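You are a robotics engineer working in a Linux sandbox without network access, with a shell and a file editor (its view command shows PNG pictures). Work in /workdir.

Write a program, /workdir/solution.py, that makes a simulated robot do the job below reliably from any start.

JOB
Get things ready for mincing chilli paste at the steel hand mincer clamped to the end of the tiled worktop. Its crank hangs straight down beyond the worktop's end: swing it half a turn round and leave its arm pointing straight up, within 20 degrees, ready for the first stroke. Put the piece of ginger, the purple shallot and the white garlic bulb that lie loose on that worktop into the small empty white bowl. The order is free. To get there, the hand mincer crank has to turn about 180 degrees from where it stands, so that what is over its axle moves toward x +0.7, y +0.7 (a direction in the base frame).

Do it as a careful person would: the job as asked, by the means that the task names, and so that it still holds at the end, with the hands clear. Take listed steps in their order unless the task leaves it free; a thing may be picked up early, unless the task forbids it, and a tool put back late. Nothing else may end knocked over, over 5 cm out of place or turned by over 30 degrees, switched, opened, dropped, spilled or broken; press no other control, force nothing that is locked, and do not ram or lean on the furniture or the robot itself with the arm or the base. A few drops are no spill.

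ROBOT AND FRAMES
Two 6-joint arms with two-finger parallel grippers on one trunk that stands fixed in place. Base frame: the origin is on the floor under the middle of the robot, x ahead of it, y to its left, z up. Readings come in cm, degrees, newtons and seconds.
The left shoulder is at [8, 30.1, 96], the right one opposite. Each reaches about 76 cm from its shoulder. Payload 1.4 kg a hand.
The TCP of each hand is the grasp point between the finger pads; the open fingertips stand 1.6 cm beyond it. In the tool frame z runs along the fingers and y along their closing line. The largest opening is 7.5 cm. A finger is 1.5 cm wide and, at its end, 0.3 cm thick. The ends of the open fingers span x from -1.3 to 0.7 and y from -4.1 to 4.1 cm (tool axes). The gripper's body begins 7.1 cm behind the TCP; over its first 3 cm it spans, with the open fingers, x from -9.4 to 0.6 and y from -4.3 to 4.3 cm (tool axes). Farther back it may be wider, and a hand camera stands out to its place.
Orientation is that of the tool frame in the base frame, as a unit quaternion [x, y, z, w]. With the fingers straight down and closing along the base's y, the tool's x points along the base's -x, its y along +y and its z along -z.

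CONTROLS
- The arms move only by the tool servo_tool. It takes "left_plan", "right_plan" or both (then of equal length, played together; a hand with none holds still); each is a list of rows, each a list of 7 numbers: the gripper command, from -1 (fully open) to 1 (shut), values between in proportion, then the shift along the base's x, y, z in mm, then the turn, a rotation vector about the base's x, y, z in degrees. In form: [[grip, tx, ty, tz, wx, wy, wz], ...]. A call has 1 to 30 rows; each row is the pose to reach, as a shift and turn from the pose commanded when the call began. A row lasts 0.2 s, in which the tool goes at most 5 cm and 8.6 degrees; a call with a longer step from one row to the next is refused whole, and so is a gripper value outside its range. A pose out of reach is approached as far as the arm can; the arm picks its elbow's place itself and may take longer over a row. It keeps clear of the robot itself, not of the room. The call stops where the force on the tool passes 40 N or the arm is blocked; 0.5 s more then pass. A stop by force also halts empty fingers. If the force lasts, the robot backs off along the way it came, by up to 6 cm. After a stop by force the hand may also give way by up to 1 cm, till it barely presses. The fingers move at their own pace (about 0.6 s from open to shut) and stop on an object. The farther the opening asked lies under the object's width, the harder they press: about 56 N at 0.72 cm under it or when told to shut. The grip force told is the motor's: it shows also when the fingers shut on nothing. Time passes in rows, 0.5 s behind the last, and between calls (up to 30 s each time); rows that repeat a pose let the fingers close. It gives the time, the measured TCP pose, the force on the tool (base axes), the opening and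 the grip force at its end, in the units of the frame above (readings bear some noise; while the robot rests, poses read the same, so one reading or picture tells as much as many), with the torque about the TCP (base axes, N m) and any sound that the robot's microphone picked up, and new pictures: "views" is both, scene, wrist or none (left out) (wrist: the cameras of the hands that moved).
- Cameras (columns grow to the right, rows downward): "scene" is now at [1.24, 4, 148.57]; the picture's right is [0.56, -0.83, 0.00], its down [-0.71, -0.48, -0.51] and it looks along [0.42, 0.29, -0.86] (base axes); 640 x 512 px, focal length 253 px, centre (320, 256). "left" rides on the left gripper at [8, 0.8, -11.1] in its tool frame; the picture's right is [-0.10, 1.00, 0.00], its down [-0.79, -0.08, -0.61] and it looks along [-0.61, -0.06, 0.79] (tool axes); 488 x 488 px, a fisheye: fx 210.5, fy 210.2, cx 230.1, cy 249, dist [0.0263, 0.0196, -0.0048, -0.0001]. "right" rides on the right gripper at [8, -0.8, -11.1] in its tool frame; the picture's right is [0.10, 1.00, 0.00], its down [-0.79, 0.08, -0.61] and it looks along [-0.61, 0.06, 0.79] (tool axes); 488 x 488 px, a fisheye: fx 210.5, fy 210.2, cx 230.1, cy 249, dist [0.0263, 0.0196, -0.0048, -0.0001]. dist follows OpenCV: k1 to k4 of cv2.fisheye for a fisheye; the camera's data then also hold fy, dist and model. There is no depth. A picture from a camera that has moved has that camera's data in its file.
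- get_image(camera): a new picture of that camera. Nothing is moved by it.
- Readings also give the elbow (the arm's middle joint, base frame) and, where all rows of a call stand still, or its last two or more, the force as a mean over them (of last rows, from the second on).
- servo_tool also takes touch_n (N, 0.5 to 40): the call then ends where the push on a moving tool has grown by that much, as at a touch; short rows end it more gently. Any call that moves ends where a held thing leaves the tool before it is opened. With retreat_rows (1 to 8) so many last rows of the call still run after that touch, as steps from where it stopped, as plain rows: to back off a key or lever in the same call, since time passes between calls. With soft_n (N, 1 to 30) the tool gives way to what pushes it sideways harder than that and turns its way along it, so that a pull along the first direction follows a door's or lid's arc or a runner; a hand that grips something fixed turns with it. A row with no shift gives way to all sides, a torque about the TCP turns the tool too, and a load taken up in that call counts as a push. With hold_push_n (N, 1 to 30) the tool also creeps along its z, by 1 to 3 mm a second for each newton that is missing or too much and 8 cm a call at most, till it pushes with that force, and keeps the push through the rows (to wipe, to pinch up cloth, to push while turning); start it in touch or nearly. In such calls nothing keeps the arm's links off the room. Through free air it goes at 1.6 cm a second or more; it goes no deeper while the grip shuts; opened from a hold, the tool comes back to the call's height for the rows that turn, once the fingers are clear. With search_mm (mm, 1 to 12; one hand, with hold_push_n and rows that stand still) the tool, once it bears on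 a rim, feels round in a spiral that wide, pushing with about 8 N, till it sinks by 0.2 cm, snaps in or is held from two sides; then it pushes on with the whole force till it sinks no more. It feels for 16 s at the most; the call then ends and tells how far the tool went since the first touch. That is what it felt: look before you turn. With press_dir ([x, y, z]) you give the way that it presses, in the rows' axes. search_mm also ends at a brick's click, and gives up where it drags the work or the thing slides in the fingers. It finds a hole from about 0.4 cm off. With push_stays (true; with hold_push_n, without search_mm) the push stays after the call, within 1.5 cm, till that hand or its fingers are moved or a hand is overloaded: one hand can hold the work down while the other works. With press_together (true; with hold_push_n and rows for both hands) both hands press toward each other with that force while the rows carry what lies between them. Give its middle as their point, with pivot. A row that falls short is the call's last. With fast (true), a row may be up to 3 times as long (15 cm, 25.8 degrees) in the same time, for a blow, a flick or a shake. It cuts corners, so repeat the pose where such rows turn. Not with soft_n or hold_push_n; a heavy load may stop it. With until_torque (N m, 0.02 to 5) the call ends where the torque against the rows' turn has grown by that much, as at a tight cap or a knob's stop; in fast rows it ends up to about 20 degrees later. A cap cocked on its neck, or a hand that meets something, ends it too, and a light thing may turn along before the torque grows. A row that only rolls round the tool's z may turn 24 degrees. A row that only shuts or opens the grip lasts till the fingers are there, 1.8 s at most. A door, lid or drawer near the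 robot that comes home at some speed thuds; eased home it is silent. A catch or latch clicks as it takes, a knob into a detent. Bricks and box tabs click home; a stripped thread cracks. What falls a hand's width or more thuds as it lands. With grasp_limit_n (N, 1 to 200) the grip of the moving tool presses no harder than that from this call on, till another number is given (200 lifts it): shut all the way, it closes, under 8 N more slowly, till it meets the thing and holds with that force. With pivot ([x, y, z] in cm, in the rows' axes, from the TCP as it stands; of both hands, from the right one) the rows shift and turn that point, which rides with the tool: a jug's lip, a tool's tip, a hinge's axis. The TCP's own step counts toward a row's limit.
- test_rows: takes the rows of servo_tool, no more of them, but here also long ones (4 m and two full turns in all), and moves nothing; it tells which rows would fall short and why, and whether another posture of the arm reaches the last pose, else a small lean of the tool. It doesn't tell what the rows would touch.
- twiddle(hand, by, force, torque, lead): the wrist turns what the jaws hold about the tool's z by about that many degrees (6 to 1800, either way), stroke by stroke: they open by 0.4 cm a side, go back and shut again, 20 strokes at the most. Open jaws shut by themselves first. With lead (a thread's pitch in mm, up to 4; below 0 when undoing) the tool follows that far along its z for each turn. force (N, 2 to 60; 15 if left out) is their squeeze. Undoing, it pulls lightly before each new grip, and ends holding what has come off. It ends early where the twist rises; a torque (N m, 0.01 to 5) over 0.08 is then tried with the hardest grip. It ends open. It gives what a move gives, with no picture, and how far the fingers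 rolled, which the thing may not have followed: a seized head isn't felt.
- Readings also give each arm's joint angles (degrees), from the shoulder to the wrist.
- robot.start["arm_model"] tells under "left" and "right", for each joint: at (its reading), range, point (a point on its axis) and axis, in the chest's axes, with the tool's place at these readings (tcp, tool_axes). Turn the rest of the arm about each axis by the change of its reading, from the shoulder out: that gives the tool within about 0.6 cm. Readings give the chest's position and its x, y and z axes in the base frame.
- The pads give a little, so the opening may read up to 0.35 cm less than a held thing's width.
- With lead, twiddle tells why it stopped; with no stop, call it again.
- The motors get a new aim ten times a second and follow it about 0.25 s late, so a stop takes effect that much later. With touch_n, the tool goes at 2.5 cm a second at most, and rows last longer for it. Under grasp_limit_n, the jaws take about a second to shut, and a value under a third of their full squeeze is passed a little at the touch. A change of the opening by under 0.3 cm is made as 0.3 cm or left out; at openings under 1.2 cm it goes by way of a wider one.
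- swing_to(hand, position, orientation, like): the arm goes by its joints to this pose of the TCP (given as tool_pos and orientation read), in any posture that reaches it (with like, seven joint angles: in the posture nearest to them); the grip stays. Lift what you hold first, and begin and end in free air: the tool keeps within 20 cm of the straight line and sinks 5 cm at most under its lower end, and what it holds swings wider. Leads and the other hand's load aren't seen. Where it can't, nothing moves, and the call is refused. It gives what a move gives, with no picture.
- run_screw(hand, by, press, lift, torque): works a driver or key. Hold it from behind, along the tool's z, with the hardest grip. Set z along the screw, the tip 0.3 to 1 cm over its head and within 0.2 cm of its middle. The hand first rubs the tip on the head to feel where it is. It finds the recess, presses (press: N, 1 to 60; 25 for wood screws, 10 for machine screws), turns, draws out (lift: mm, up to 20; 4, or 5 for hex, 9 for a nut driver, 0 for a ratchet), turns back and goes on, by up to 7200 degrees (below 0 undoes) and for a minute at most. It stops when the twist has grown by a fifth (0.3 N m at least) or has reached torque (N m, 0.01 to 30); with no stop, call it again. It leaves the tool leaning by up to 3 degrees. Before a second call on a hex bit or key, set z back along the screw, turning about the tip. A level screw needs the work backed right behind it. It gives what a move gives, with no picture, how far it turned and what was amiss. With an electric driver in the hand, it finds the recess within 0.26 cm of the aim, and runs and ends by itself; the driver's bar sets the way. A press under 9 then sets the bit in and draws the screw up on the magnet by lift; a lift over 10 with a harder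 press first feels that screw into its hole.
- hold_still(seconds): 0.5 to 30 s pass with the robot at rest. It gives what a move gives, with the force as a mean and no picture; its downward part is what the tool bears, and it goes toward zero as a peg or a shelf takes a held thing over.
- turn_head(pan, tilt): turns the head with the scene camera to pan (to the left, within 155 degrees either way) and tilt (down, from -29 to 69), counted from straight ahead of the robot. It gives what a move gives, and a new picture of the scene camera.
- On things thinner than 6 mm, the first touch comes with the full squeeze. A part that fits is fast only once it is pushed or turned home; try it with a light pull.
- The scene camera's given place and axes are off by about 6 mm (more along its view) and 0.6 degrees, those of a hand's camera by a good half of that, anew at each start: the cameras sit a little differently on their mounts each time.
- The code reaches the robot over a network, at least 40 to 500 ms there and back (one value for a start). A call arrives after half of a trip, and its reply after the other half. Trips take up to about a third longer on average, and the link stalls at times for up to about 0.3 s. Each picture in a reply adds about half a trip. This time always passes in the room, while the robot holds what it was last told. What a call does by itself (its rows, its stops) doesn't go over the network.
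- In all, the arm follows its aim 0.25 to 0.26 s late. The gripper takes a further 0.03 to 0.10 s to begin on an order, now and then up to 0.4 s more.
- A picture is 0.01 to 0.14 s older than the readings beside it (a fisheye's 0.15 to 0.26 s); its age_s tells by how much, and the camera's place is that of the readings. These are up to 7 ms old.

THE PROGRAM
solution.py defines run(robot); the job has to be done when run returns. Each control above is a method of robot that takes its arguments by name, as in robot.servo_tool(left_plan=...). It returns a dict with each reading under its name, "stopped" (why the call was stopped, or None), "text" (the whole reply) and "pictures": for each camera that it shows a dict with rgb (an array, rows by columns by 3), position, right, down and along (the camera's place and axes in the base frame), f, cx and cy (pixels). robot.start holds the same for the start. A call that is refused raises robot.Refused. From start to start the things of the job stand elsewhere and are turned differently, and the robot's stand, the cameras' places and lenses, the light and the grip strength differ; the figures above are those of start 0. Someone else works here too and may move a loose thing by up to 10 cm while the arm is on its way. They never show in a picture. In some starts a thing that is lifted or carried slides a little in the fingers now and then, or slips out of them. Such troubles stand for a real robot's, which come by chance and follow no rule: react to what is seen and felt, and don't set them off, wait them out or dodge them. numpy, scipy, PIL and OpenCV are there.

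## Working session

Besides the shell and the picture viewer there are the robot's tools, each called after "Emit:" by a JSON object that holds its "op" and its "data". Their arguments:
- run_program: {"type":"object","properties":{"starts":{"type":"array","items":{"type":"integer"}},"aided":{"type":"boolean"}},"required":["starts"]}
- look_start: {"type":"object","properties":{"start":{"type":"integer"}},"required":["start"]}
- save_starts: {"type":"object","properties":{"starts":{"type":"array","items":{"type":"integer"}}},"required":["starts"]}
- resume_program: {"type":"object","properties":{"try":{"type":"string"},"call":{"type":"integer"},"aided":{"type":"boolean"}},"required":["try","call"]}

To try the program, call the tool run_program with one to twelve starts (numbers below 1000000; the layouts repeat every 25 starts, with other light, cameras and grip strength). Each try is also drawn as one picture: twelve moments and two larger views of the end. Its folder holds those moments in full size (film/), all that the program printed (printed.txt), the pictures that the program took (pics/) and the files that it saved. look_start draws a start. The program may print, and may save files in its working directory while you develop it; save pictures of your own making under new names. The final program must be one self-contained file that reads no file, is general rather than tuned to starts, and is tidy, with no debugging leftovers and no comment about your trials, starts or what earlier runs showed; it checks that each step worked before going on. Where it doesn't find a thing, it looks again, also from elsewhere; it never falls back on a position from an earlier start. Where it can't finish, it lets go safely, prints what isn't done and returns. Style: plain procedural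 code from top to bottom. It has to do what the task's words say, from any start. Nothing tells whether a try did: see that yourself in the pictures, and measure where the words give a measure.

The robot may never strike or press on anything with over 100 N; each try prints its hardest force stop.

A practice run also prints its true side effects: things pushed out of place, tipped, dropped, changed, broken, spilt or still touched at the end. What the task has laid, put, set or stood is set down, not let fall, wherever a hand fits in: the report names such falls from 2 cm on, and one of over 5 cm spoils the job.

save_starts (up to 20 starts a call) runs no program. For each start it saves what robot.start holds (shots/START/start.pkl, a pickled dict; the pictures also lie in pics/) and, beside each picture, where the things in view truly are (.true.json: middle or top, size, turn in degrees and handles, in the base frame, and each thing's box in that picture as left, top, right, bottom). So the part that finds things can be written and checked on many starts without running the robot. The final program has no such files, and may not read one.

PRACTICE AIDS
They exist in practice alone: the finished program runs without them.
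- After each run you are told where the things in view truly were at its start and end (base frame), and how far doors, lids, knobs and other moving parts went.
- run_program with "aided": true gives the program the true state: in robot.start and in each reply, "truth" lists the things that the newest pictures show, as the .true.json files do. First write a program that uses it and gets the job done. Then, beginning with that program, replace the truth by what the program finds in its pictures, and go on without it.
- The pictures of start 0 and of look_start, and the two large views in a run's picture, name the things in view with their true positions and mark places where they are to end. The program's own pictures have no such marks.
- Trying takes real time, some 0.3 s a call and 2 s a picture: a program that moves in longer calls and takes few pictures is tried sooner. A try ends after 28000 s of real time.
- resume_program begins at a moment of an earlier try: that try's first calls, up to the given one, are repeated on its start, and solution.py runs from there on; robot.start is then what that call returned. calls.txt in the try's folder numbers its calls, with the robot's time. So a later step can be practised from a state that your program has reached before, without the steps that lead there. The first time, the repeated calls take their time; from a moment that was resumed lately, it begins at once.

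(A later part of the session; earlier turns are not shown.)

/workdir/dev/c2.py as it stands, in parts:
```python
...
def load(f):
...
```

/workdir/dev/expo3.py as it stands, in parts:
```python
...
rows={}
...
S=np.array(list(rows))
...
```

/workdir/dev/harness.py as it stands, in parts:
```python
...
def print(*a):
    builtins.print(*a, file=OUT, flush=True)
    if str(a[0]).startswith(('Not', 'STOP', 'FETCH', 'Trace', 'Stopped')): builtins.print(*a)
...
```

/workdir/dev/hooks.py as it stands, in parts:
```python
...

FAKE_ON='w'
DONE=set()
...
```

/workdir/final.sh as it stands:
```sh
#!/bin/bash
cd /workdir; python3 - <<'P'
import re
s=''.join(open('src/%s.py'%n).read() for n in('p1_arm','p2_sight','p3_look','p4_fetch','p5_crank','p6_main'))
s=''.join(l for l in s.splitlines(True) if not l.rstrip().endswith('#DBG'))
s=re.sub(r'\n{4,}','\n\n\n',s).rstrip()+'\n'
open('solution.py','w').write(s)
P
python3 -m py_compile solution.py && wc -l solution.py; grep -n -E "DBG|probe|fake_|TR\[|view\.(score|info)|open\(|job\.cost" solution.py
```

```bash
cd /workdir; cat >> dev/expo3.py <<'EOF'
M=np.log(np.array([[rows[s][c][1] for c in ('scene','left','right')] for s in S]));print(np.corrcoef(M.T).round(2),M.std(0).round(3))
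M-=np.median(M,0);o=np.argsort(-np.sort(M,1)[:,1])[:6]
for k in o: print(S[k],np.exp(M[k]).round(2))
EOF
python3 dev/expo3.py | tail -9; grep -n -B6 -A4 "STOPPED" runs/043_start2012/dbg.txt | cut -c1-220; sed -n 166,173p runs/043_start2012/calls.txt | cut -c1-200; grep -n -B12 "FETCH FAILED" runs/043_start2018/dbg.txt | cut -c1-200
```

```text
[[1.   0.08 0.14]
 [0.08 1.   0.17]
 [0.14 0.17 1.  ]] [0.079 0.091 0.091]
3018 [0.96 1.19 1.15]
60 [1.14 1.23 1.07]
3093 [1.13 0.77 1.14]
825 [1.04 1.46 1.13]
3085 [1.15 0.87 1.13]
21118 [1.16 1.13 0.99]
41-    stock bowl out 0.34118104 None False in 0.34118104 None False
42-    stock bowl out 0.7317217 (33, 6.07) True in 0.7317217 (33, 6.07) False
43-survey 229.5 ['plate', 'bowl'] {'ginger': True, 'garlic': True, 'shallot': True}
44-  grip 18 True (0.97, 0.0) [-0.51 -0.    0.37]
45-  grip 13 True (0.73, 0.0) [-0.81  0.14  0.49]
46-  grip 7 True (0.69, 0.0) [-0.54  0.17  0.38]
47:STOPPED 168 servo_tool stopped in row 2 (left hand): the arm was blocked (hand on something outside); the commanded pose is now the measured one
48-crank 181.2 seen 179 true 179.7 169(168):4.9/-1.0 176(175):5.6/-0.9 181(180):6.0/-1.0
166 270.7 s servo_tool
167 271.7 s servo_tool
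168 273.3 s servo_tool
169 274.1 s swing_to
170 276.4 s servo_tool
171 277.8 s servo_tool
172 279.0 s servo_tool
173 280.3 s servo_tool
2-    stock bowl out 0.8291477 (29, 6.11) True in 0.8291477 (29, 6.11) False
3-    stock plate out 0.8415244 (27, 9.83) True in 0.8415244 (27, 9.83) False
4-    stock ginger out 0.79450417 (0.6, 0.0) True in 0.033157106 None False
5-    stock garlic out 0.8927354 (48, 1.93) True in 0.09457627 None False
6-    stock shallot out 0.8355135 (48, 1.18) True in 0.012941168 None False
7-survey 43.8 ['bowl', 'plate', 'ginger', 'garlic', 'shallot'] {}
8-  has seen left ['ginger', 'plate', 'shallot']
9-  plan ginger left 3.4 1.1 room 1.4 depth 0.75 fall 1.0 [  -4.   38.  113.   23.   15. -111.] [ -20.   67.   48.   51.    1. -106.]
10-  has seen right ['bowl', 'garlic', 'ginger', 'plate', 'shallot']
11-  plan ginger right 29.1 -0.8 room 0.3 depth 2.16 fall 0.3 [ 49.  65.  59.  20. -21. -50.] [ 35.  65.  58.  15.   0. -10.]
12-  near ginger 2.7 shift [ 0.03 -0.    0.  ] off [ 0.26 -0.05  3.13] landmark [ 0.05 -0.03  0.04]
13-  near ginger 0 shift [-0.    0.02  0.  ] off [ 0.09 -0.04  0.05] landmark [ 0.05 -0.04  0.04]
14:FETCH FAILED ginger
```

```bash
cd /workdir; python3 - <<'EOF'
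import pickle,numpy as np
np.set_printoptions(suppress=True,linewidth=200,precision=1)
L=pickle.load(open('runs/043_start2012/log.pkl','rb'))
for i in range(150,183):
    e=L[i];r=e['r']
    if 'left_tool_pos' in r: print(i,e['call'],len(e['kw'].get('left_plan',[])),np.array(r['left_tool_pos']),'F',np.array(r['left_contact_force']),'gap',r['left_finger_gap'],'J',np.array(r['left_joint angles']),np.array(e['kw']['left_plan'][-1][1:]) if 'left_plan' in e['kw'] else '')
print(L[168]['r']['text'])
EOF
```

```text
151 servo_tool 4 [63.3 47.9 82.9] F [-4.4 -1.6  3.7] gap 7.49 J [-12.8  56.7   0.  107.4 -57.7 120.4 104.5] [35.8 39.8  2.3  0.4  0.1  0. ]
152 servo_tool 1 [63.3 47.9 82.9] F [-3.  -1.7  2.8] gap 7.49 J [-12.8  56.7   0.  107.4 -57.7 120.5 104.5] [0. 0. 0. 0. 0. 0.]
154 servo_tool 6 [67.9 52.7 80.5] F [-6.3 -2.1  5.1] gap 7.49 J [-17.   68.4   0.   86.9 -49.9 116.4 102.4] [ 47.   49.6 -23.7   0.4   0.1   0.1]
155 servo_tool 2 [68.1 52.7 79.8] F [-5.2 -0.8  4. ] gap 7.49 J [-17.   69.8   0.   85.5 -49.9 116.5 102.4] [ 0.2  0.4 -6.4  0.   0.   0. ]
156 servo_tool 4 [68.1 52.7 79.6] F [-4.1 -0.5  1.9] gap 2.11 J [-17.   70.1   0.   85.2 -49.4 116.5 102.6] [0. 0. 0. 0. 0. 0.]
157 servo_tool 3 [67.2 51.3 79.7] F [5.2 2.  0. ] gap 2.11 J [-16.   68.1   0.   89.9 -52.2 116.7 102.9] [ -8.2 -17.5   2.2  -0.3   0.5  -0.9]
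158 servo_tool 3 [66.2 50.4 80. ] F [ 4.8  1.9 -2.7] gap 2.11 J [-15.2  66.1   0.   94.4 -54.7 117.3 103.2] [-10.2  -9.9   7.1   0.   -0.6   0.2]
159 servo_tool 2 [65.3 49.4 80.5] F [ 4.3  2.  -4.5] gap 2.11 J [-14.4  63.9   0.   98.6 -56.8 118.2 103.5] [ -8.2 -10.2   8.   -0.   -0.6  -0.1]
160 servo_tool 2 [64.4 48.5 81.1] F [ 6.2  3.1 -4.8] gap 2.14 J [-13.6  61.5   0.  102.6 -58.2 118.8 103.9] [-7.5 -9.4 10.7 -0.  -0.8 -0.1]
161 servo_tool 2 [63.6 47.6 81.8] F [ 5.   2.4 -4.6] gap 2.14 J [-12.7  58.8   0.  106.1 -58.4 119.8 104.4] [-6.9 -8.3 12.9 -0.  -0.9  0. ]
162 servo_tool 2 [62.8 46.8 82.7] F [ 3.3  2.1 -5.1] gap 2.14 J [-11.8  56.1   0.  109.4 -58.7 120.8 104.9] [-6.  -7.6 15.  -0.  -1.1  0. ]
163 servo_tool 2 [62.1 46.1 83.7] F [ 5.3  2.5 -5.3] gap 2.18 J [-11.1  53.2   0.  112.4 -58.6 121.4 105.3] [-5.5 -6.4 16.2 -0.  -1.2  0.1]
164 servo_tool 2 [61.5 45.5 84.8] F [ 3.3  1.5 -5.7] gap 2.18 J [-10.3  50.2   0.  115.1 -58.  122.1 105.8] [-5.  -5.3 17.  -0.  -1.1  0.2]
165 servo_tool 2 [61.  45.  85.8] F [ 4.6  2.6 -5.4] gap 2.18 J [ -9.8  47.6   0.  116.9 -56.8 122.7 106.2] [-4.4 -4.1 17.5 -0.  -1.1  0.2]
166 servo_tool 2 [60.6 44.6 86.8] F [ 1.9  2.  -7.4] gap 2.21 J [ -9.4  45.1   0.  118.6 -56.  123.1 106.4] [-2.8 -2.7 16.6 -0.  -1.2  0.2]
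167 servo_tool 2 [60.3 44.4 87.9] F [ 1.9  1.1 -8.3] gap 2.21 J [ -8.8  42.6   0.  119.4 -54.1 124.1 106.7] [-2.6 -1.7 17.  -0.  -1.1  0.3]
168 servo_tool 2 [60.2 44.2 88.7] F [ 1.3  1.  -1.8] gap 2.21 J [ -8.8  40.3   0.  120.1 -51.7 123.8 106.8] [-1.4 -0.2 16.4  0.  -1.   0.3]
169 swing_to 0 [60.1 44.2 88.6] F [0.6 1.3 0.5] gap 2.21 J [ -8.9  40.4   0.  120.1 -51.6 123.7 107. ] 
170 servo_tool 8 [60.2 44.2 91. ] F [ 1.6  0.  -6.4] gap 2.18 J [ -8.8  37.3   0.  120.7 -51.2 123.7 106.5] [  9.    2.6  74.9   1.3 -11.2   0.8]
171 servo_tool 3 [60.2 44.4 93.2] F [-5.4 -1.3 -7.1] gap 2.21 J [ -9.   33.8   0.  120.3 -48.1 123.8 106. ] [ 0.1  5.1 20.7  0.1  0.4  0.5]
172 servo_tool 3 [60.5 44.9 95.2] F [-0.4 -1.4 -6.1] gap 2.21 J [ -9.4  31.1   0.  118.2 -43.3 123.8 105.8] [ 1.3  5.9 18.4  0.1  0.7  0.4]
173 servo_tool 3 [61.1 45.5 96.8] F [-2.  -1.6 -7.5] gap 2.18 J [-10.1  29.7   0.  115.6 -39.2 123.4 105.5] [ 3.9  7.9 14.3  0.1  0.9  0.3]
174 servo_tool 2 [61.9 46.4 98.3] F [ 3.4 -0.7 -8. ] gap 2.18 J [-11.   29.2   0.  111.9 -35.3 122.7 105.1] [ 5.4  8.8 10.6  0.1  1.   0.2]
175 servo_tool 2 [62.7 47.2 99.5] F [-2.5 -2.5 -5. ] gap 2.21 J [-12.1  29.1   0.  108.  -30.7 121.  104.9] [ 7.7 10.7  6.8  0.1  1.3  0.1]
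176 servo_tool 2 [ 63.5  48.  100.4] F [-7.7 -3.2 -2.9] gap 2.21 J [-13.   29.6   0.  104.1 -26.6 119.9 104.9] [ 7.8 10.3  4.   0.1  1.1  0.1]
177 servo_tool 2 [ 64.3  48.9 101.1] F [-4.9 -3.9 -2.6] gap 2.24 J [-13.9  30.6   0.  100.6 -24.3 118.8 104.4] [7.3 9.7 2.4 0.  0.9 0.1]
178 servo_tool 2 [ 65.1  49.8 101.6] F [-6.2 -4.3 -2.6] gap 2.24 J [-14.6  32.2   0.   96.9 -22.4 118.6 104.1] [ 7.5  9.7  0.1 -0.   1.   0.1]
179 servo_tool 2 [ 65.9  50.7 101.8] F [-9.6 -5.5 -2.2] gap 2.21 J [-15.4  34.1   0.   93.3 -20.5 118.  103.8] [ 7.4 10.4 -1.5  0.   0.8  0.2]
180 servo_tool 2 [ 66.9  51.8 102. ] F [-7.7 -5.5 -1.2] gap 2.21 J [-16.3  36.4   0.   89.2 -19.2 117.2 103.3] [ 7.3 11.3 -4.  -0.   0.8  0.3]
181 servo_tool 2 [ 67.5  52.5 102. ] F [-5.4 -4.5 -1.8] gap 2.21 J [-16.9  38.1   0.   86.4 -18.1 116.6 103. ] [ 4.7  7.1 -5.  -0.1  0.7  0.2]
182 servo_tool 2 [ 67.5  52.3 102. ] F [-6.4 -2.   0.3] gap 2.21 J [-16.8  38.1   0.   86.4 -18.  116.4 103.1] [  3.8 -16.9  -8.2  -1.2   1.3  -2.6]
clock: 273.3
left_tool_pos: [60.16, 44.21, 88.68]
left_orientation: [0.748, -0.271, 0.266, -0.544]
left_contact_force: [1.3, 1.0, -1.8]
left_torque: [-0.02, -0.17, 0.11]
left_finger_gap: 2.21
left_grasp_force: 4.9
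left_joint angles: [-8.8, 40.3, 0.0, 120.1, -51.7, 123.8, 106.8]
left_elbow: [24.89, 32.91, 116.09]
right_tool_pos: [29.02, -35.62, 99.24]
right_orientation: [-0.026, 0.992, -0.018, 0.118]
right_contact_force: [-0.6, 0.0, 0.6]
right_torque: [-0.01, 0.0, 0.03]
right_finger_gap: 7.49
right_grasp_force: 0.0
right_joint angles: [-11.8, -11.0, 0.0, 110.9, 66.4, 88.9, -14.7]
right_elbow: [2.99, -29.39, 121.88]
left joints allow a turn about the tool's z of: [220.0, -10.0]
chest position: [0.04, 0.01, 96.0]
chest axes: [[1.0, 0.0, -0.0001], [0.0, 1.0, 0.0], [0.0001, 0.0, 1.0]]
head pan, tilt: [35.1, 50.0]
stops so far: 1
stopped in row 2 (left hand): the arm was blocked (hand on something outside); the commanded pose is now the measured one
```

```bash
cd /workdir; sed -i "s/^FAKE_ON='w'/FAKE_ON=''/; s/PROBE=0/PROBE=1/" dev/hooks.py; ./final.sh; awk 'length>120{print FILENAME": "FNR": "length}' solution.py; python3 -m pyflakes solution.py 2>&1 | head; diff <(cat dev/final_b.py) solution.py | grep '^>' | wc -l; cp solution.py dev/final_c.py; cp -r src dev/src_final_c
```

```text
1391 solution.py
python3.13: No module named pyflakes
83
```

Emit:
{"op": "run_program", "data": {"starts": [2006,27,28,3074,3038,3050,3113,3061,3093,3032,3069,3008]}}

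```text
start 2006: the program ran to its end; ended at 260 s after 152 calls; force stops 0; side effects: none; picture: runs/044_start2006/film.png
truly, at the start (base frame, cm): hand mincer crank middle [61.9, 49.8, 79.6], turned to 0.0 degrees (shut 0.0, open 360.0); ginger middle [49.0, 12.7, 75.2], turned 157.0 degrees; sauce bowl middle [64.6, -1.8, 76.7], turned -163.0 degrees; shallot middle [53.9, 6.5, 75.4], turned -77.0 degrees; garlic middle [45.7, 2.8, 75.8], turned -11.0 degrees; chilli middle [57.1, 30.3, 74.4], turned 6.0 degrees; chilli middle [56.8, 24.9, 74.5], turned 165.0 degrees; chilli middle [62.0, 34.5, 74.5], turned -109.0 degrees; chilli middle [66.7, 23.7, 75.2], turned -150.0 degrees; chilli middle [69.1, 22.8, 75.3], turned 40.0 degrees
truly, at the end (base frame, cm): hand mincer crank middle [61.7, 49.6, 97.3], turned to 178.1 degrees (shut 0.0, open 360.0); ginger middle [66.0, -1.5, 76.7], turned 91.0 degrees; sauce bowl middle [64.6, -1.7, 76.7], turned -163.0 degrees; shallot middle [64.7, -5.5, 78.2], turned -89.0 degrees; garlic middle [61.9, -2.3, 77.3], turned -161.0 degrees; chilli middle [57.1, 30.3, 74.4], turned 6.0 degrees; chilli middle [56.8, 24.9, 74.5], turned 165.0 degrees; chilli middle [62.0, 34.5, 74.5], turned -109.0 degrees
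truly, parts that move: hand mincer crank turns from 0 (shut) to 360 (open) degrees: 0 at the start, 0 to 178.1 on the way, 178.1 at the end

start 27: the program ran to its end; ended at 289 s after 188 calls; force stops 0; side effects: none; picture: runs/044_start27/film.png
truly, at the start (base frame, cm): hand mincer crank middle [58.4, 53.3, 79.6], turned to 0.0 degrees (shut 0.0, open 360.0); ginger middle [47.0, 16.1, 75.2], turned -159.0 degrees; sauce bowl middle [59.9, -4.5, 76.7], turned 65.0 degrees; shallot middle [40.3, 9.9, 75.4], turned 96.0 degrees; garlic middle [46.2, 1.1, 75.8], turned -27.0 degrees; chilli middle [53.2, 28.5, 74.5], turned 165.0 degrees; chilli middle [53.6, 33.8, 74.4], turned 6.0 degrees; chilli middle [58.5, 38.0, 74.5], turned -109.0 degrees; chilli middle [63.1, 27.2, 75.2], turned -150.0 degrees
truly, at the end (base frame, cm): hand mincer crank middle [58.3, 53.2, 97.3], turned to 178.9 degrees (shut 0.0, open 360.0); ginger middle [59.8, -4.5, 76.7], turned -175.0 degrees; sauce bowl middle [59.8, -4.4, 76.7], turned 65.0 degrees; shallot middle [60.0, -7.6, 77.0], turned -132.0 degrees; garlic middle [59.6, -1.4, 78.4], turned -73.0 degrees; chilli middle [53.6, 33.8, 74.4], turned 6.0 degrees; chilli middle [53.2, 28.5, 74.5], turned 165.0 degrees; chilli middle [58.5, 38.0, 74.5], turned -109.0 degrees; chilli middle [63.1, 27.2, 75.2], turned -150.0 degrees; plastic dish middle [65.8, 24.7, 75.0], turned -135.0 degrees; chilli middle [66.4, 23.7, 75.3], turned -131.0 degrees
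truly, parts that move: hand mincer crank turns from 0 (shut) to 360 (open) degrees: 0 at the start, 0 to 178.9 on the way, 178.9 at the end

start 28: the program ran to its end; ended at 274 s after 173 calls; force stops 0; side effects: none; picture: runs/044_start28/film.png
truly, at the start (base frame, cm): hand mincer crank middle [58.4, 53.3, 79.6], turned to 0.0 degrees (shut 0.0, open 360.0); ginger middle [42.4, 12.6, 75.2], turned 55.0 degrees; sauce bowl middle [62.8, 2.8, 76.7], turned 128.0 degrees; shallot middle [37.1, 5.7, 75.4], turned 77.0 degrees; garlic middle [45.0, 3.2, 75.8], turned 81.0 degrees; chilli middle [53.2, 28.5, 74.5], turned 165.0 degrees; chilli middle [53.6, 33.8, 74.4], turned 6.0 degrees; chilli middle [58.5, 38.0, 74.5], turned -109.0 degrees; chilli middle [63.1, 27.2, 75.2], turned -150.0 degrees
truly, at the end (base frame, cm): hand mincer crank middle [58.4, 53.3, 97.3], turned to 180.3 degrees (shut 0.0, open 360.0); ginger middle [63.1, 2.1, 76.7], turned 47.0 degrees; sauce bowl middle [62.8, 2.8, 76.7], turned 128.0 degrees; shallot middle [66.2, 1.6, 77.9], turned 172.0 degrees; garlic middle [61.8, 5.6, 77.8], turned -101.0 degrees; chilli middle [53.6, 33.8, 74.4], turned 6.0 degrees; chilli middle [53.2, 28.5, 74.5], turned 165.0 degrees; chilli middle [58.5, 38.0, 74.5], turned -109.0 degrees; chilli middle [63.1, 27.2, 75.2], turned -150.0 degrees; chilli middle [65.6, 26.3, 75.3], turned 40.0 degrees; plastic dish middle [65.8, 24.7, 75.0], turned -135.0 degrees; chilli middle [66.4, 23.7, 75.3], turned -131.0 degrees
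truly, parts that move: hand mincer crank turns from 0 (shut) to 360 (open) degrees: 0 at the start, 0 to 180.3 on the way, 180.3 at the end

start 3074: the program ran to its end; ended at 301 s after 169 calls; force stops 0; side effects: none; picture: runs/044_start3074/film.png
truly, at the start (base frame, cm): hand mincer crank middle [61.9, 49.8, 79.6], turned to 0.0 degrees (shut 0.0, open 360.0); ginger middle [52.5, 12.4, 75.2], turned 45.0 degrees; sauce bowl middle [59.3, 0.8, 76.7], turned -136.0 degrees; shallot middle [41.8, 4.0, 75.4], turned -58.0 degrees; garlic middle [47.7, -2.3, 75.8], turned -64.0 degrees; chilli middle [56.8, 24.9, 74.5], turned 165.0 degrees; chilli middle [57.1, 30.3, 74.4], turned 6.0 degrees; chilli middle [62.0, 34.5, 74.5], turned -109.0 degrees
truly, at the end (base frame, cm): hand mincer crank middle [61.9, 49.8, 97.3], turned to 179.8 degrees (shut 0.0, open 360.0); ginger middle [60.1, -0.2, 76.7], turned 22.0 degrees; sauce bowl middle [59.3, 0.8, 76.7], turned -137.0 degrees; shallot middle [56.4, 1.6, 76.8], turned -117.0 degrees; garlic middle [59.6, 3.4, 77.4], turned 72.0 degrees; chilli middle [57.1, 30.3, 74.4], turned 6.0 degrees; chilli middle [56.8, 24.9, 74.5], turned 165.0 degrees; chilli middle [62.0, 34.5, 74.5], turned -109.0 degrees
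truly, parts that move: hand mincer crank turns from 0 (shut) to 360 (open) degrees: 0 at the start, 0 to 179.8 on the way, 179.8 at the end

start 3038: the program ran to its end; ended at 294 s after 154 calls; force stops 0; side effects: none; picture: runs/044_start3038/film.png
truly, at the start (base frame, cm): hand mincer crank middle [61.9, 49.8, 79.6], turned to 0.0 degrees (shut 0.0, open 360.0); ginger middle [51.8, 16.3, 75.2], turned -166.0 degrees; sauce bowl middle [63.1, -4.7, 76.7], turned 173.0 degrees; shallot middle [46.1, 8.4, 75.4], turned 34.0 degrees; garlic middle [48.1, -1.3, 75.8], turned 46.0 degrees; chilli middle [56.8, 24.9, 74.5], turned 165.0 degrees; chilli middle [57.1, 30.3, 74.4], turned 6.0 degrees; chilli middle [62.0, 34.5, 74.5], turned -109.0 degrees
truly, at the end (base frame, cm): hand mincer crank middle [62.0, 49.8, 97.3], turned to 180.4 degrees (shut 0.0, open 360.0); ginger middle [64.4, -5.6, 76.7], turned -133.0 degrees; sauce bowl middle [63.0, -4.3, 76.7], turned 170.0 degrees; shallot middle [60.2, -5.3, 76.8], turned 65.0 degrees; garlic middle [61.9, -2.0, 77.4], turned 51.0 degrees; chilli middle [57.1, 30.3, 74.4], turned 6.0 degrees; chilli middle [56.8, 24.9, 74.5], turned 165.0 degrees; chilli middle [62.0, 34.5, 74.5], turned -109.0 degrees
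truly, parts that move: hand mincer crank turns from 0 (shut) to 360 (open) degrees: 0 at the start, 0 to 180.4 on the way, 180.4 at the end

start 3050: the program ran to its end; ended at 241 s after 161 calls; force stops 0; side effects: none; picture: runs/044_start3050/film.png
truly, at the start (base frame, cm): hand mincer crank middle [58.4, 53.3, 79.6], turned to 0.0 degrees (shut 0.0, open 360.0); ginger middle [40.6, 16.4, 75.2], turned -30.0 degrees; sauce bowl middle [57.4, 4.9, 76.7], turned -162.0 degrees; shallot middle [41.3, 3.8, 75.4], turned 162.0 degrees; garlic middle [46.1, -2.3, 75.8], turned -40.0 degrees; chilli middle [53.2, 28.5, 74.5], turned 165.0 degrees; chilli middle [53.6, 33.8, 74.4], turned 6.0 degrees; chilli middle [58.5, 38.0, 74.5], turned -109.0 degrees; chilli middle [63.1, 27.2, 75.2], turned -150.0 degrees; chilli middle [65.6, 26.3, 75.3], turned 40.0 degrees; plastic dish middle [65.8, 24.7, 75.0], turned -135.0 degrees; chilli middle [66.4, 23.7, 75.3], turned -131.0 degrees
truly, at the end (base frame, cm): hand mincer crank middle [58.3, 53.3, 97.3], turned to 179.4 degrees (shut 0.0, open 360.0); ginger middle [58.5, 5.3, 76.7], turned 95.0 degrees; sauce bowl middle [57.4, 4.9, 76.7], turned -162.0 degrees; shallot middle [56.3, 1.6, 77.6], turned 173.0 degrees; garlic middle [54.7, 4.4, 77.3], turned -45.0 degrees; chilli middle [53.6, 33.8, 74.4], turned 6.0 degrees; chilli middle [53.2, 28.5, 74.5], turned 165.0 degrees; chilli middle [58.5, 38.0, 74.5], turned -109.0 degrees; chilli middle [65.6, 26.3, 75.3], turned 40.0 degrees; plastic dish middle [65.8, 24.7, 75.0], turned -135.0 degrees; chilli middle [66.4, 23.7, 75.3], turned -131.0 degrees
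truly, parts that move: hand mincer crank turns from 0 (shut) to 360 (open) degrees: 0 at the start, 0 to 179.4 on the way, 179.4 at the end

start 3113: the program ran to its end; ended at 254 s after 156 calls; force stops 0; side effects: none; picture: runs/044_start3113/film.png
truly, at the start (base frame, cm): hand mincer crank middle [61.9, 49.8, 79.6], turned to 0.0 degrees (shut 0.0, open 360.0); ginger middle [51.8, 16.3, 75.2], turned -166.0 degrees; sauce bowl middle [63.1, -4.7, 76.7], turned 173.0 degrees; shallot middle [46.1, 8.3, 75.4], turned 34.0 degrees; garlic middle [48.1, -1.3, 75.8], turned 46.0 degrees; chilli middle [56.8, 24.9, 74.5], turned 165.0 degrees; chilli middle [57.1, 30.3, 74.4], turned 6.0 degrees; chilli middle [62.0, 34.5, 74.5], turned -109.0 degrees; chilli middle [66.7, 23.7, 75.2], turned -150.0 degrees; chilli middle [69.1, 22.8, 75.3], turned 40.0 degrees
truly, at the end (base frame, cm): hand mincer crank middle [61.9, 49.7, 97.3], turned to 179.5 degrees (shut 0.0, open 360.0); ginger middle [63.9, -6.5, 76.7], turned -157.0 degrees; sauce bowl middle [63.1, -4.8, 76.7], turned 176.0 degrees; shallot middle [60.2, -3.8, 76.8], turned 65.0 degrees; garlic middle [63.4, -2.9, 77.4], turned -7.0 degrees; chilli middle [57.1, 30.3, 74.4], turned 6.0 degrees; chilli middle [56.8, 24.9, 74.5], turned 165.0 degrees; chilli middle [62.0, 34.5, 74.5], turned -109.0 degrees
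truly, parts that move: hand mincer crank turns from 0 (shut) to 360 (open) degrees: 0 at the start, 0 to 179.5 on the way, 179.5 at the end

start 3061: the program ran to its end; ended at 248 s after 154 calls; force stops 0; side effects: none; picture: runs/044_start3061/film.png
truly, at the start (base frame, cm): hand mincer crank middle [65.5, 53.3, 79.6], turned to 0.0 degrees (shut 0.0, open 360.0); ginger middle [54.1, 21.1, 75.2], turned -153.0 degrees; sauce bowl middle [65.0, 2.6, 76.7], turned -155.0 degrees; shallot middle [47.9, 13.7, 75.4], turned -14.0 degrees; garlic middle [46.2, 5.9, 75.8], turned 85.0 degrees; chilli middle [60.7, 33.8, 74.4], turned 6.0 degrees; chilli middle [60.3, 28.5, 74.5], turned 165.0 degrees; chilli middle [65.6, 38.0, 74.5], turned -109.0 degrees
truly, at the end (base frame, cm): hand mincer crank middle [65.5, 53.3, 97.3], turned to 179.9 degrees (shut 0.0, open 360.0); ginger middle [67.0, 2.7, 76.9], turned -85.0 degrees; sauce bowl middle [65.0, 2.6, 76.7], turned -155.0 degrees; shallot middle [63.9, 5.0, 76.8], turned -163.0 degrees; garlic middle [63.7, 0.6, 77.4], turned 30.0 degrees; chilli middle [60.7, 33.8, 74.4], turned 6.0 degrees; chilli middle [60.3, 28.5, 74.5], turned 165.0 degrees; chilli middle [65.6, 38.0, 74.5], turned -109.0 degrees
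truly, parts that move: hand mincer crank turns from 0 (shut) to 360 (open) degrees: 0 at the start, 0 to 179.9 on the way, 179.9 at the end

start 3093: the program ran to its end; ended at 222 s after 152 calls; force stops 0; side effects: none; picture: runs/044_start3093/film.png
truly, at the start (base frame, cm): hand mincer crank middle [58.4, 53.3, 79.6], turned to 0.0 degrees (shut 0.0, open 360.0); ginger middle [44.3, 19.2, 75.2], turned -47.0 degrees; sauce bowl middle [58.3, 6.0, 76.7], turned -63.0 degrees; shallot middle [41.5, 14.5, 75.4], turned 114.0 degrees; garlic middle [47.2, -0.8, 75.8], turned 142.0 degrees; chilli middle [53.2, 28.5, 74.5], turned 165.0 degrees; chilli middle [53.6, 33.8, 74.4], turned 6.0 degrees; chilli middle [58.5, 38.0, 74.5], turned -109.0 degrees; chilli middle [63.1, 27.2, 75.2], turned -150.0 degrees
truly, at the end (base frame, cm): hand mincer crank middle [58.1, 53.0, 97.3], turned to 176.8 degrees (shut 0.0, open 360.0); ginger middle [59.2, 6.6, 76.7], turned -81.0 degrees; sauce bowl middle [58.3, 6.0, 76.7], turned -63.0 degrees; shallot middle [57.6, 2.6, 77.5], turned 26.0 degrees; garlic middle [55.6, 5.5, 77.4], turned -67.0 degrees; chilli middle [53.6, 33.8, 74.4], turned 6.0 degrees; chilli middle [53.2, 28.5, 74.5], turned 165.0 degrees; chilli middle [58.5, 38.0, 74.5], turned -109.0 degrees; chilli middle [63.1, 27.2, 75.2], turned -150.0 degrees; chilli middle [65.6, 26.3, 75.3], turned 40.0 degrees; plastic dish middle [65.8, 24.7, 75.0], turned -135.0 degrees; chilli middle [66.4, 23.7, 75.3], turned -131.0 degrees
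truly, parts that move: hand mincer crank turns from 0 (shut) to 360 (open) degrees: 0 at the start, 0 to 176.8 on the way, 176.8 at the end

start 3032: the program ran to its end; ended at 232 s after 153 calls; force stops 0; side effects: none; picture: runs/044_start3032/film.png
truly, at the start (base frame, cm): hand mincer crank middle [61.9, 49.8, 79.6], turned to 0.0 degrees (shut 0.0, open 360.0); ginger middle [51.8, 17.5, 75.2], turned 103.0 degrees; sauce bowl middle [57.7, -9.6, 76.7], turned 39.0 degrees; shallot middle [47.2, -2.4, 75.4], turned 54.0 degrees; garlic middle [49.9, 5.7, 75.8], turned 87.0 degrees; chilli middle [56.8, 24.9, 74.5], turned 165.0 degrees; chilli middle [57.1, 30.3, 74.4], turned 6.0 degrees; chilli middle [62.0, 34.5, 74.5], turned -109.0 degrees
truly, at the end (base frame, cm): hand mincer crank middle [62.0, 49.8, 97.3], turned to 180.5 degrees (shut 0.0, open 360.0); ginger middle [58.6, -10.2, 76.7], turned 44.0 degrees; sauce bowl middle [57.7, -9.6, 76.7], turned 39.0 degrees; shallot middle [58.4, -6.7, 77.0], turned -11.0 degrees; garlic middle [55.4, -8.3, 77.3], turned 25.0 degrees; chilli middle [57.1, 30.3, 74.4], turned 6.0 degrees; chilli middle [56.8, 24.9, 74.5], turned 165.0 degrees; chilli middle [62.0, 34.5, 74.5], turned -109.0 degrees
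truly, parts that move: hand mincer crank turns from 0 (shut) to 360 (open) degrees: 0 at the start, 0 to 180.5 on the way, 180.5 at the end

start 3069: the program ran to its end; ended at 218 s after 150 calls; force stops 0; side effects: none; picture: runs/044_start3069/film.png
truly, at the start (base frame, cm): hand mincer crank middle [61.9, 56.9, 79.6], turned to 0.0 degrees (shut 0.0, open 360.0); ginger middle [52.9, 22.3, 75.2], turned 126.0 degrees; sauce bowl middle [59.6, 5.3, 76.7], turned -135.0 degrees; shallot middle [48.9, 16.8, 75.4], turned 130.0 degrees; garlic middle [42.9, 8.6, 75.8], turned -133.0 degrees; chilli middle [56.8, 32.0, 74.5], turned 165.0 degrees; chilli middle [57.1, 37.3, 74.4], turned 6.0 degrees; chilli middle [62.0, 41.5, 74.5], turned -109.0 degrees; chilli middle [66.7, 30.7, 75.2], turned -150.0 degrees
truly, at the end (base frame, cm): hand mincer crank middle [61.9, 56.8, 97.3], turned to 179.6 degrees (shut 0.0, open 360.0); ginger middle [61.0, 5.6, 76.7], turned 97.0 degrees; sauce bowl middle [59.6, 5.3, 76.7], turned -135.0 degrees; shallot middle [59.1, 1.9, 77.6], turned 42.0 degrees; garlic middle [57.0, 5.2, 77.3], turned -123.0 degrees; chilli middle [57.1, 37.3, 74.4], turned 6.0 degrees; chilli middle [56.8, 32.0, 74.5], turned 165.0 degrees; chilli middle [62.0, 41.5, 74.5], turned -109.0 degrees; chilli middle [66.7, 30.7, 75.2], turned -150.0 degrees
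truly, parts that move: hand mincer crank turns from 0 (shut) to 360 (open) degrees: 0 at the start, 0 to 179.6 on the way, 179.6 at the end

start 3008: the program ran to its end; ended at 273 s after 157 calls; force stops 0; side effects: none; picture: runs/044_start3008/film.png
truly, at the start (base frame, cm): hand mincer crank middle [61.9, 49.8, 79.6], turned to 0.0 degrees (shut 0.0, open 360.0); ginger middle [43.2, 12.0, 75.2], turned -127.0 degrees; sauce bowl middle [60.9, 3.6, 76.7], turned 50.0 degrees; shallot middle [48.6, 9.2, 75.4], turned -71.0 degrees; garlic middle [48.6, -1.1, 75.8], turned 167.0 degrees; chilli middle [56.8, 24.9, 74.5], turned 165.0 degrees; chilli middle [57.1, 30.3, 74.4], turned 6.0 degrees; chilli middle [62.0, 34.5, 74.5], turned -109.0 degrees
truly, at the end (base frame, cm): hand mincer crank middle [61.8, 49.7, 97.3], turned to 179.1 degrees (shut 0.0, open 360.0); ginger middle [62.3, 3.7, 76.7], turned 89.0 degrees; sauce bowl middle [60.9, 3.6, 76.7], turned 50.0 degrees; shallot middle [59.3, 1.2, 76.9], turned -149.0 degrees; garlic middle [58.6, 4.4, 77.4], turned -91.0 degrees; chilli middle [57.1, 30.3, 74.4], turned 6.0 degrees; chilli middle [56.8, 24.9, 74.5], turned 165.0 degrees; chilli middle [62.0, 34.5, 74.5], turned -109.0 degrees
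truly, parts that move: hand mincer crank turns from 0 (shut) to 360 (open) degrees: 0 at the start, 0 to 179.1 on the way, 179.1 at the end
```

View /workdir/runs/044_start27/film.png

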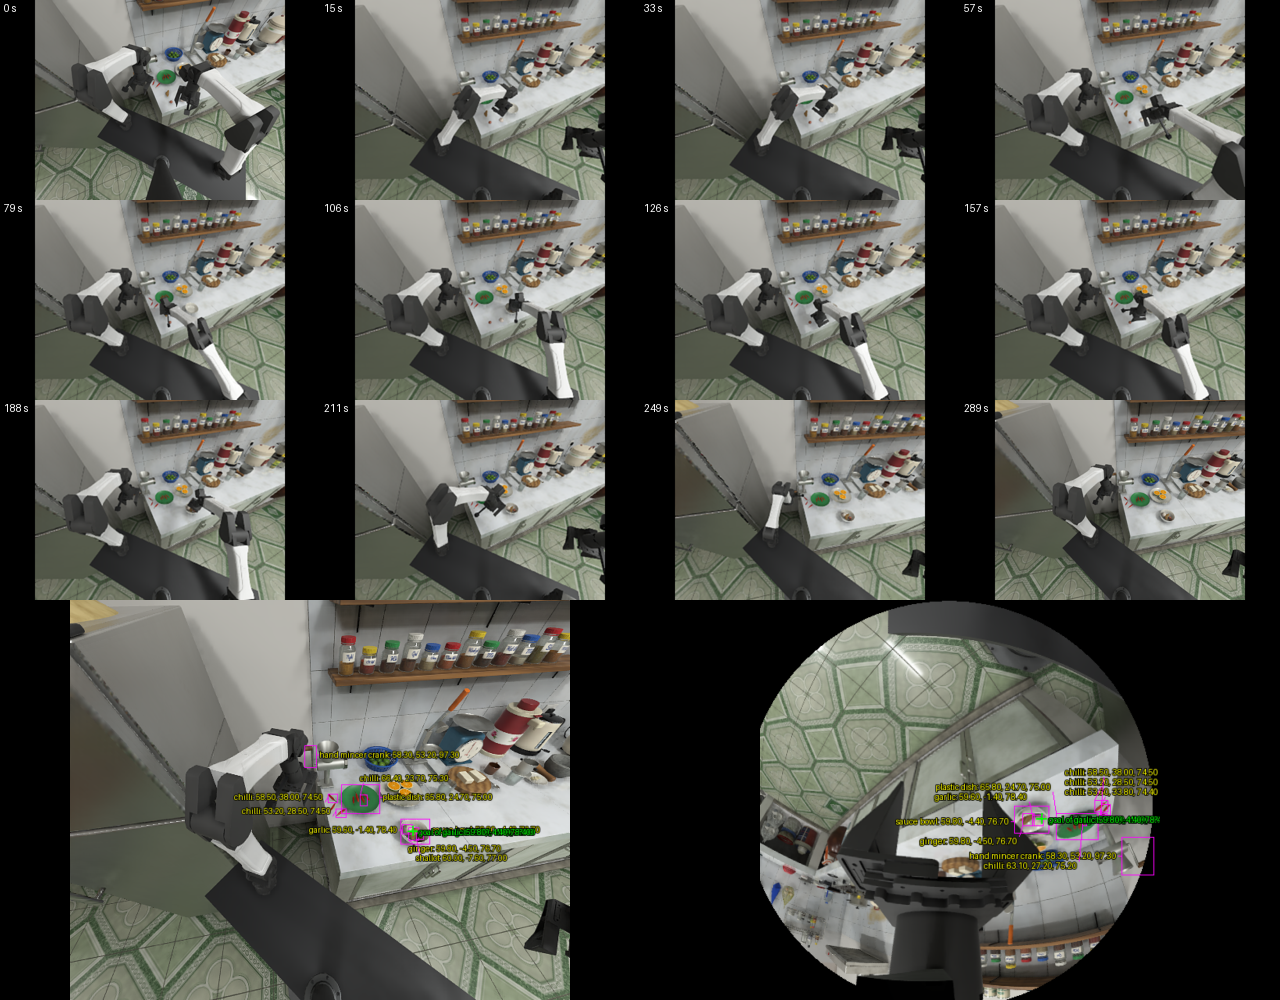

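```bash
cd /workdir; cat runs/044_*/printed.txt | head; for d in runs/044_*; do echo -n "$d $(grep -c swing_to $d/calls.txt) $(grep -c turn_head $d/calls.txt); "; done; python3 - <<'EOF'
import ast,re
s=open('solution.py').read();t=ast.parse(s)
names=[n.name for n in t.body if isinstance(n,ast.FunctionDef)]
for n in t.body:
    if isinstance(n,ast.Assign):
        for x in n.targets: names+= [e.id for e in (x.elts if isinstance(x,ast.Tuple) else [x])]
print('\nunused:',[n for n in names if len(re.findall(r'\b'+n+r'\b',s))<2])
EOF
sed -n '/^def stay_put/,/^def play/p' solution.py
```

```text
runs/044_start2006 0 4; runs/044_start27 0 8; runs/044_start28 0 7; runs/044_start3008 0 4; runs/044_start3032 0 4; runs/044_start3038 0 4; runs/044_start3050 0 4; runs/044_start3061 0 4; runs/044_start3069 0 4; runs/044_start3074 0 6; runs/044_start3093 0 4; runs/044_start3113 0 4; 
unused: []
def stay_put(job, hand):
    """Command the pose that the arm is in. Rows count from the last command, which isn't known after a stop."""
    reading = job.reading
    job.arms[hand].aim = read_joints(job, hand)
    try:
        job.robot.swing_to(hand=hand, position=reading[hand + "_tool_pos"], orientation=reading[hand + "_orientation"],
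                           like=reading[hand + "_joint angles"])
    except job.robot.Refused:
        pass


def play(job, hand, waypoints, pace=2.5, rest=0, **options):
```

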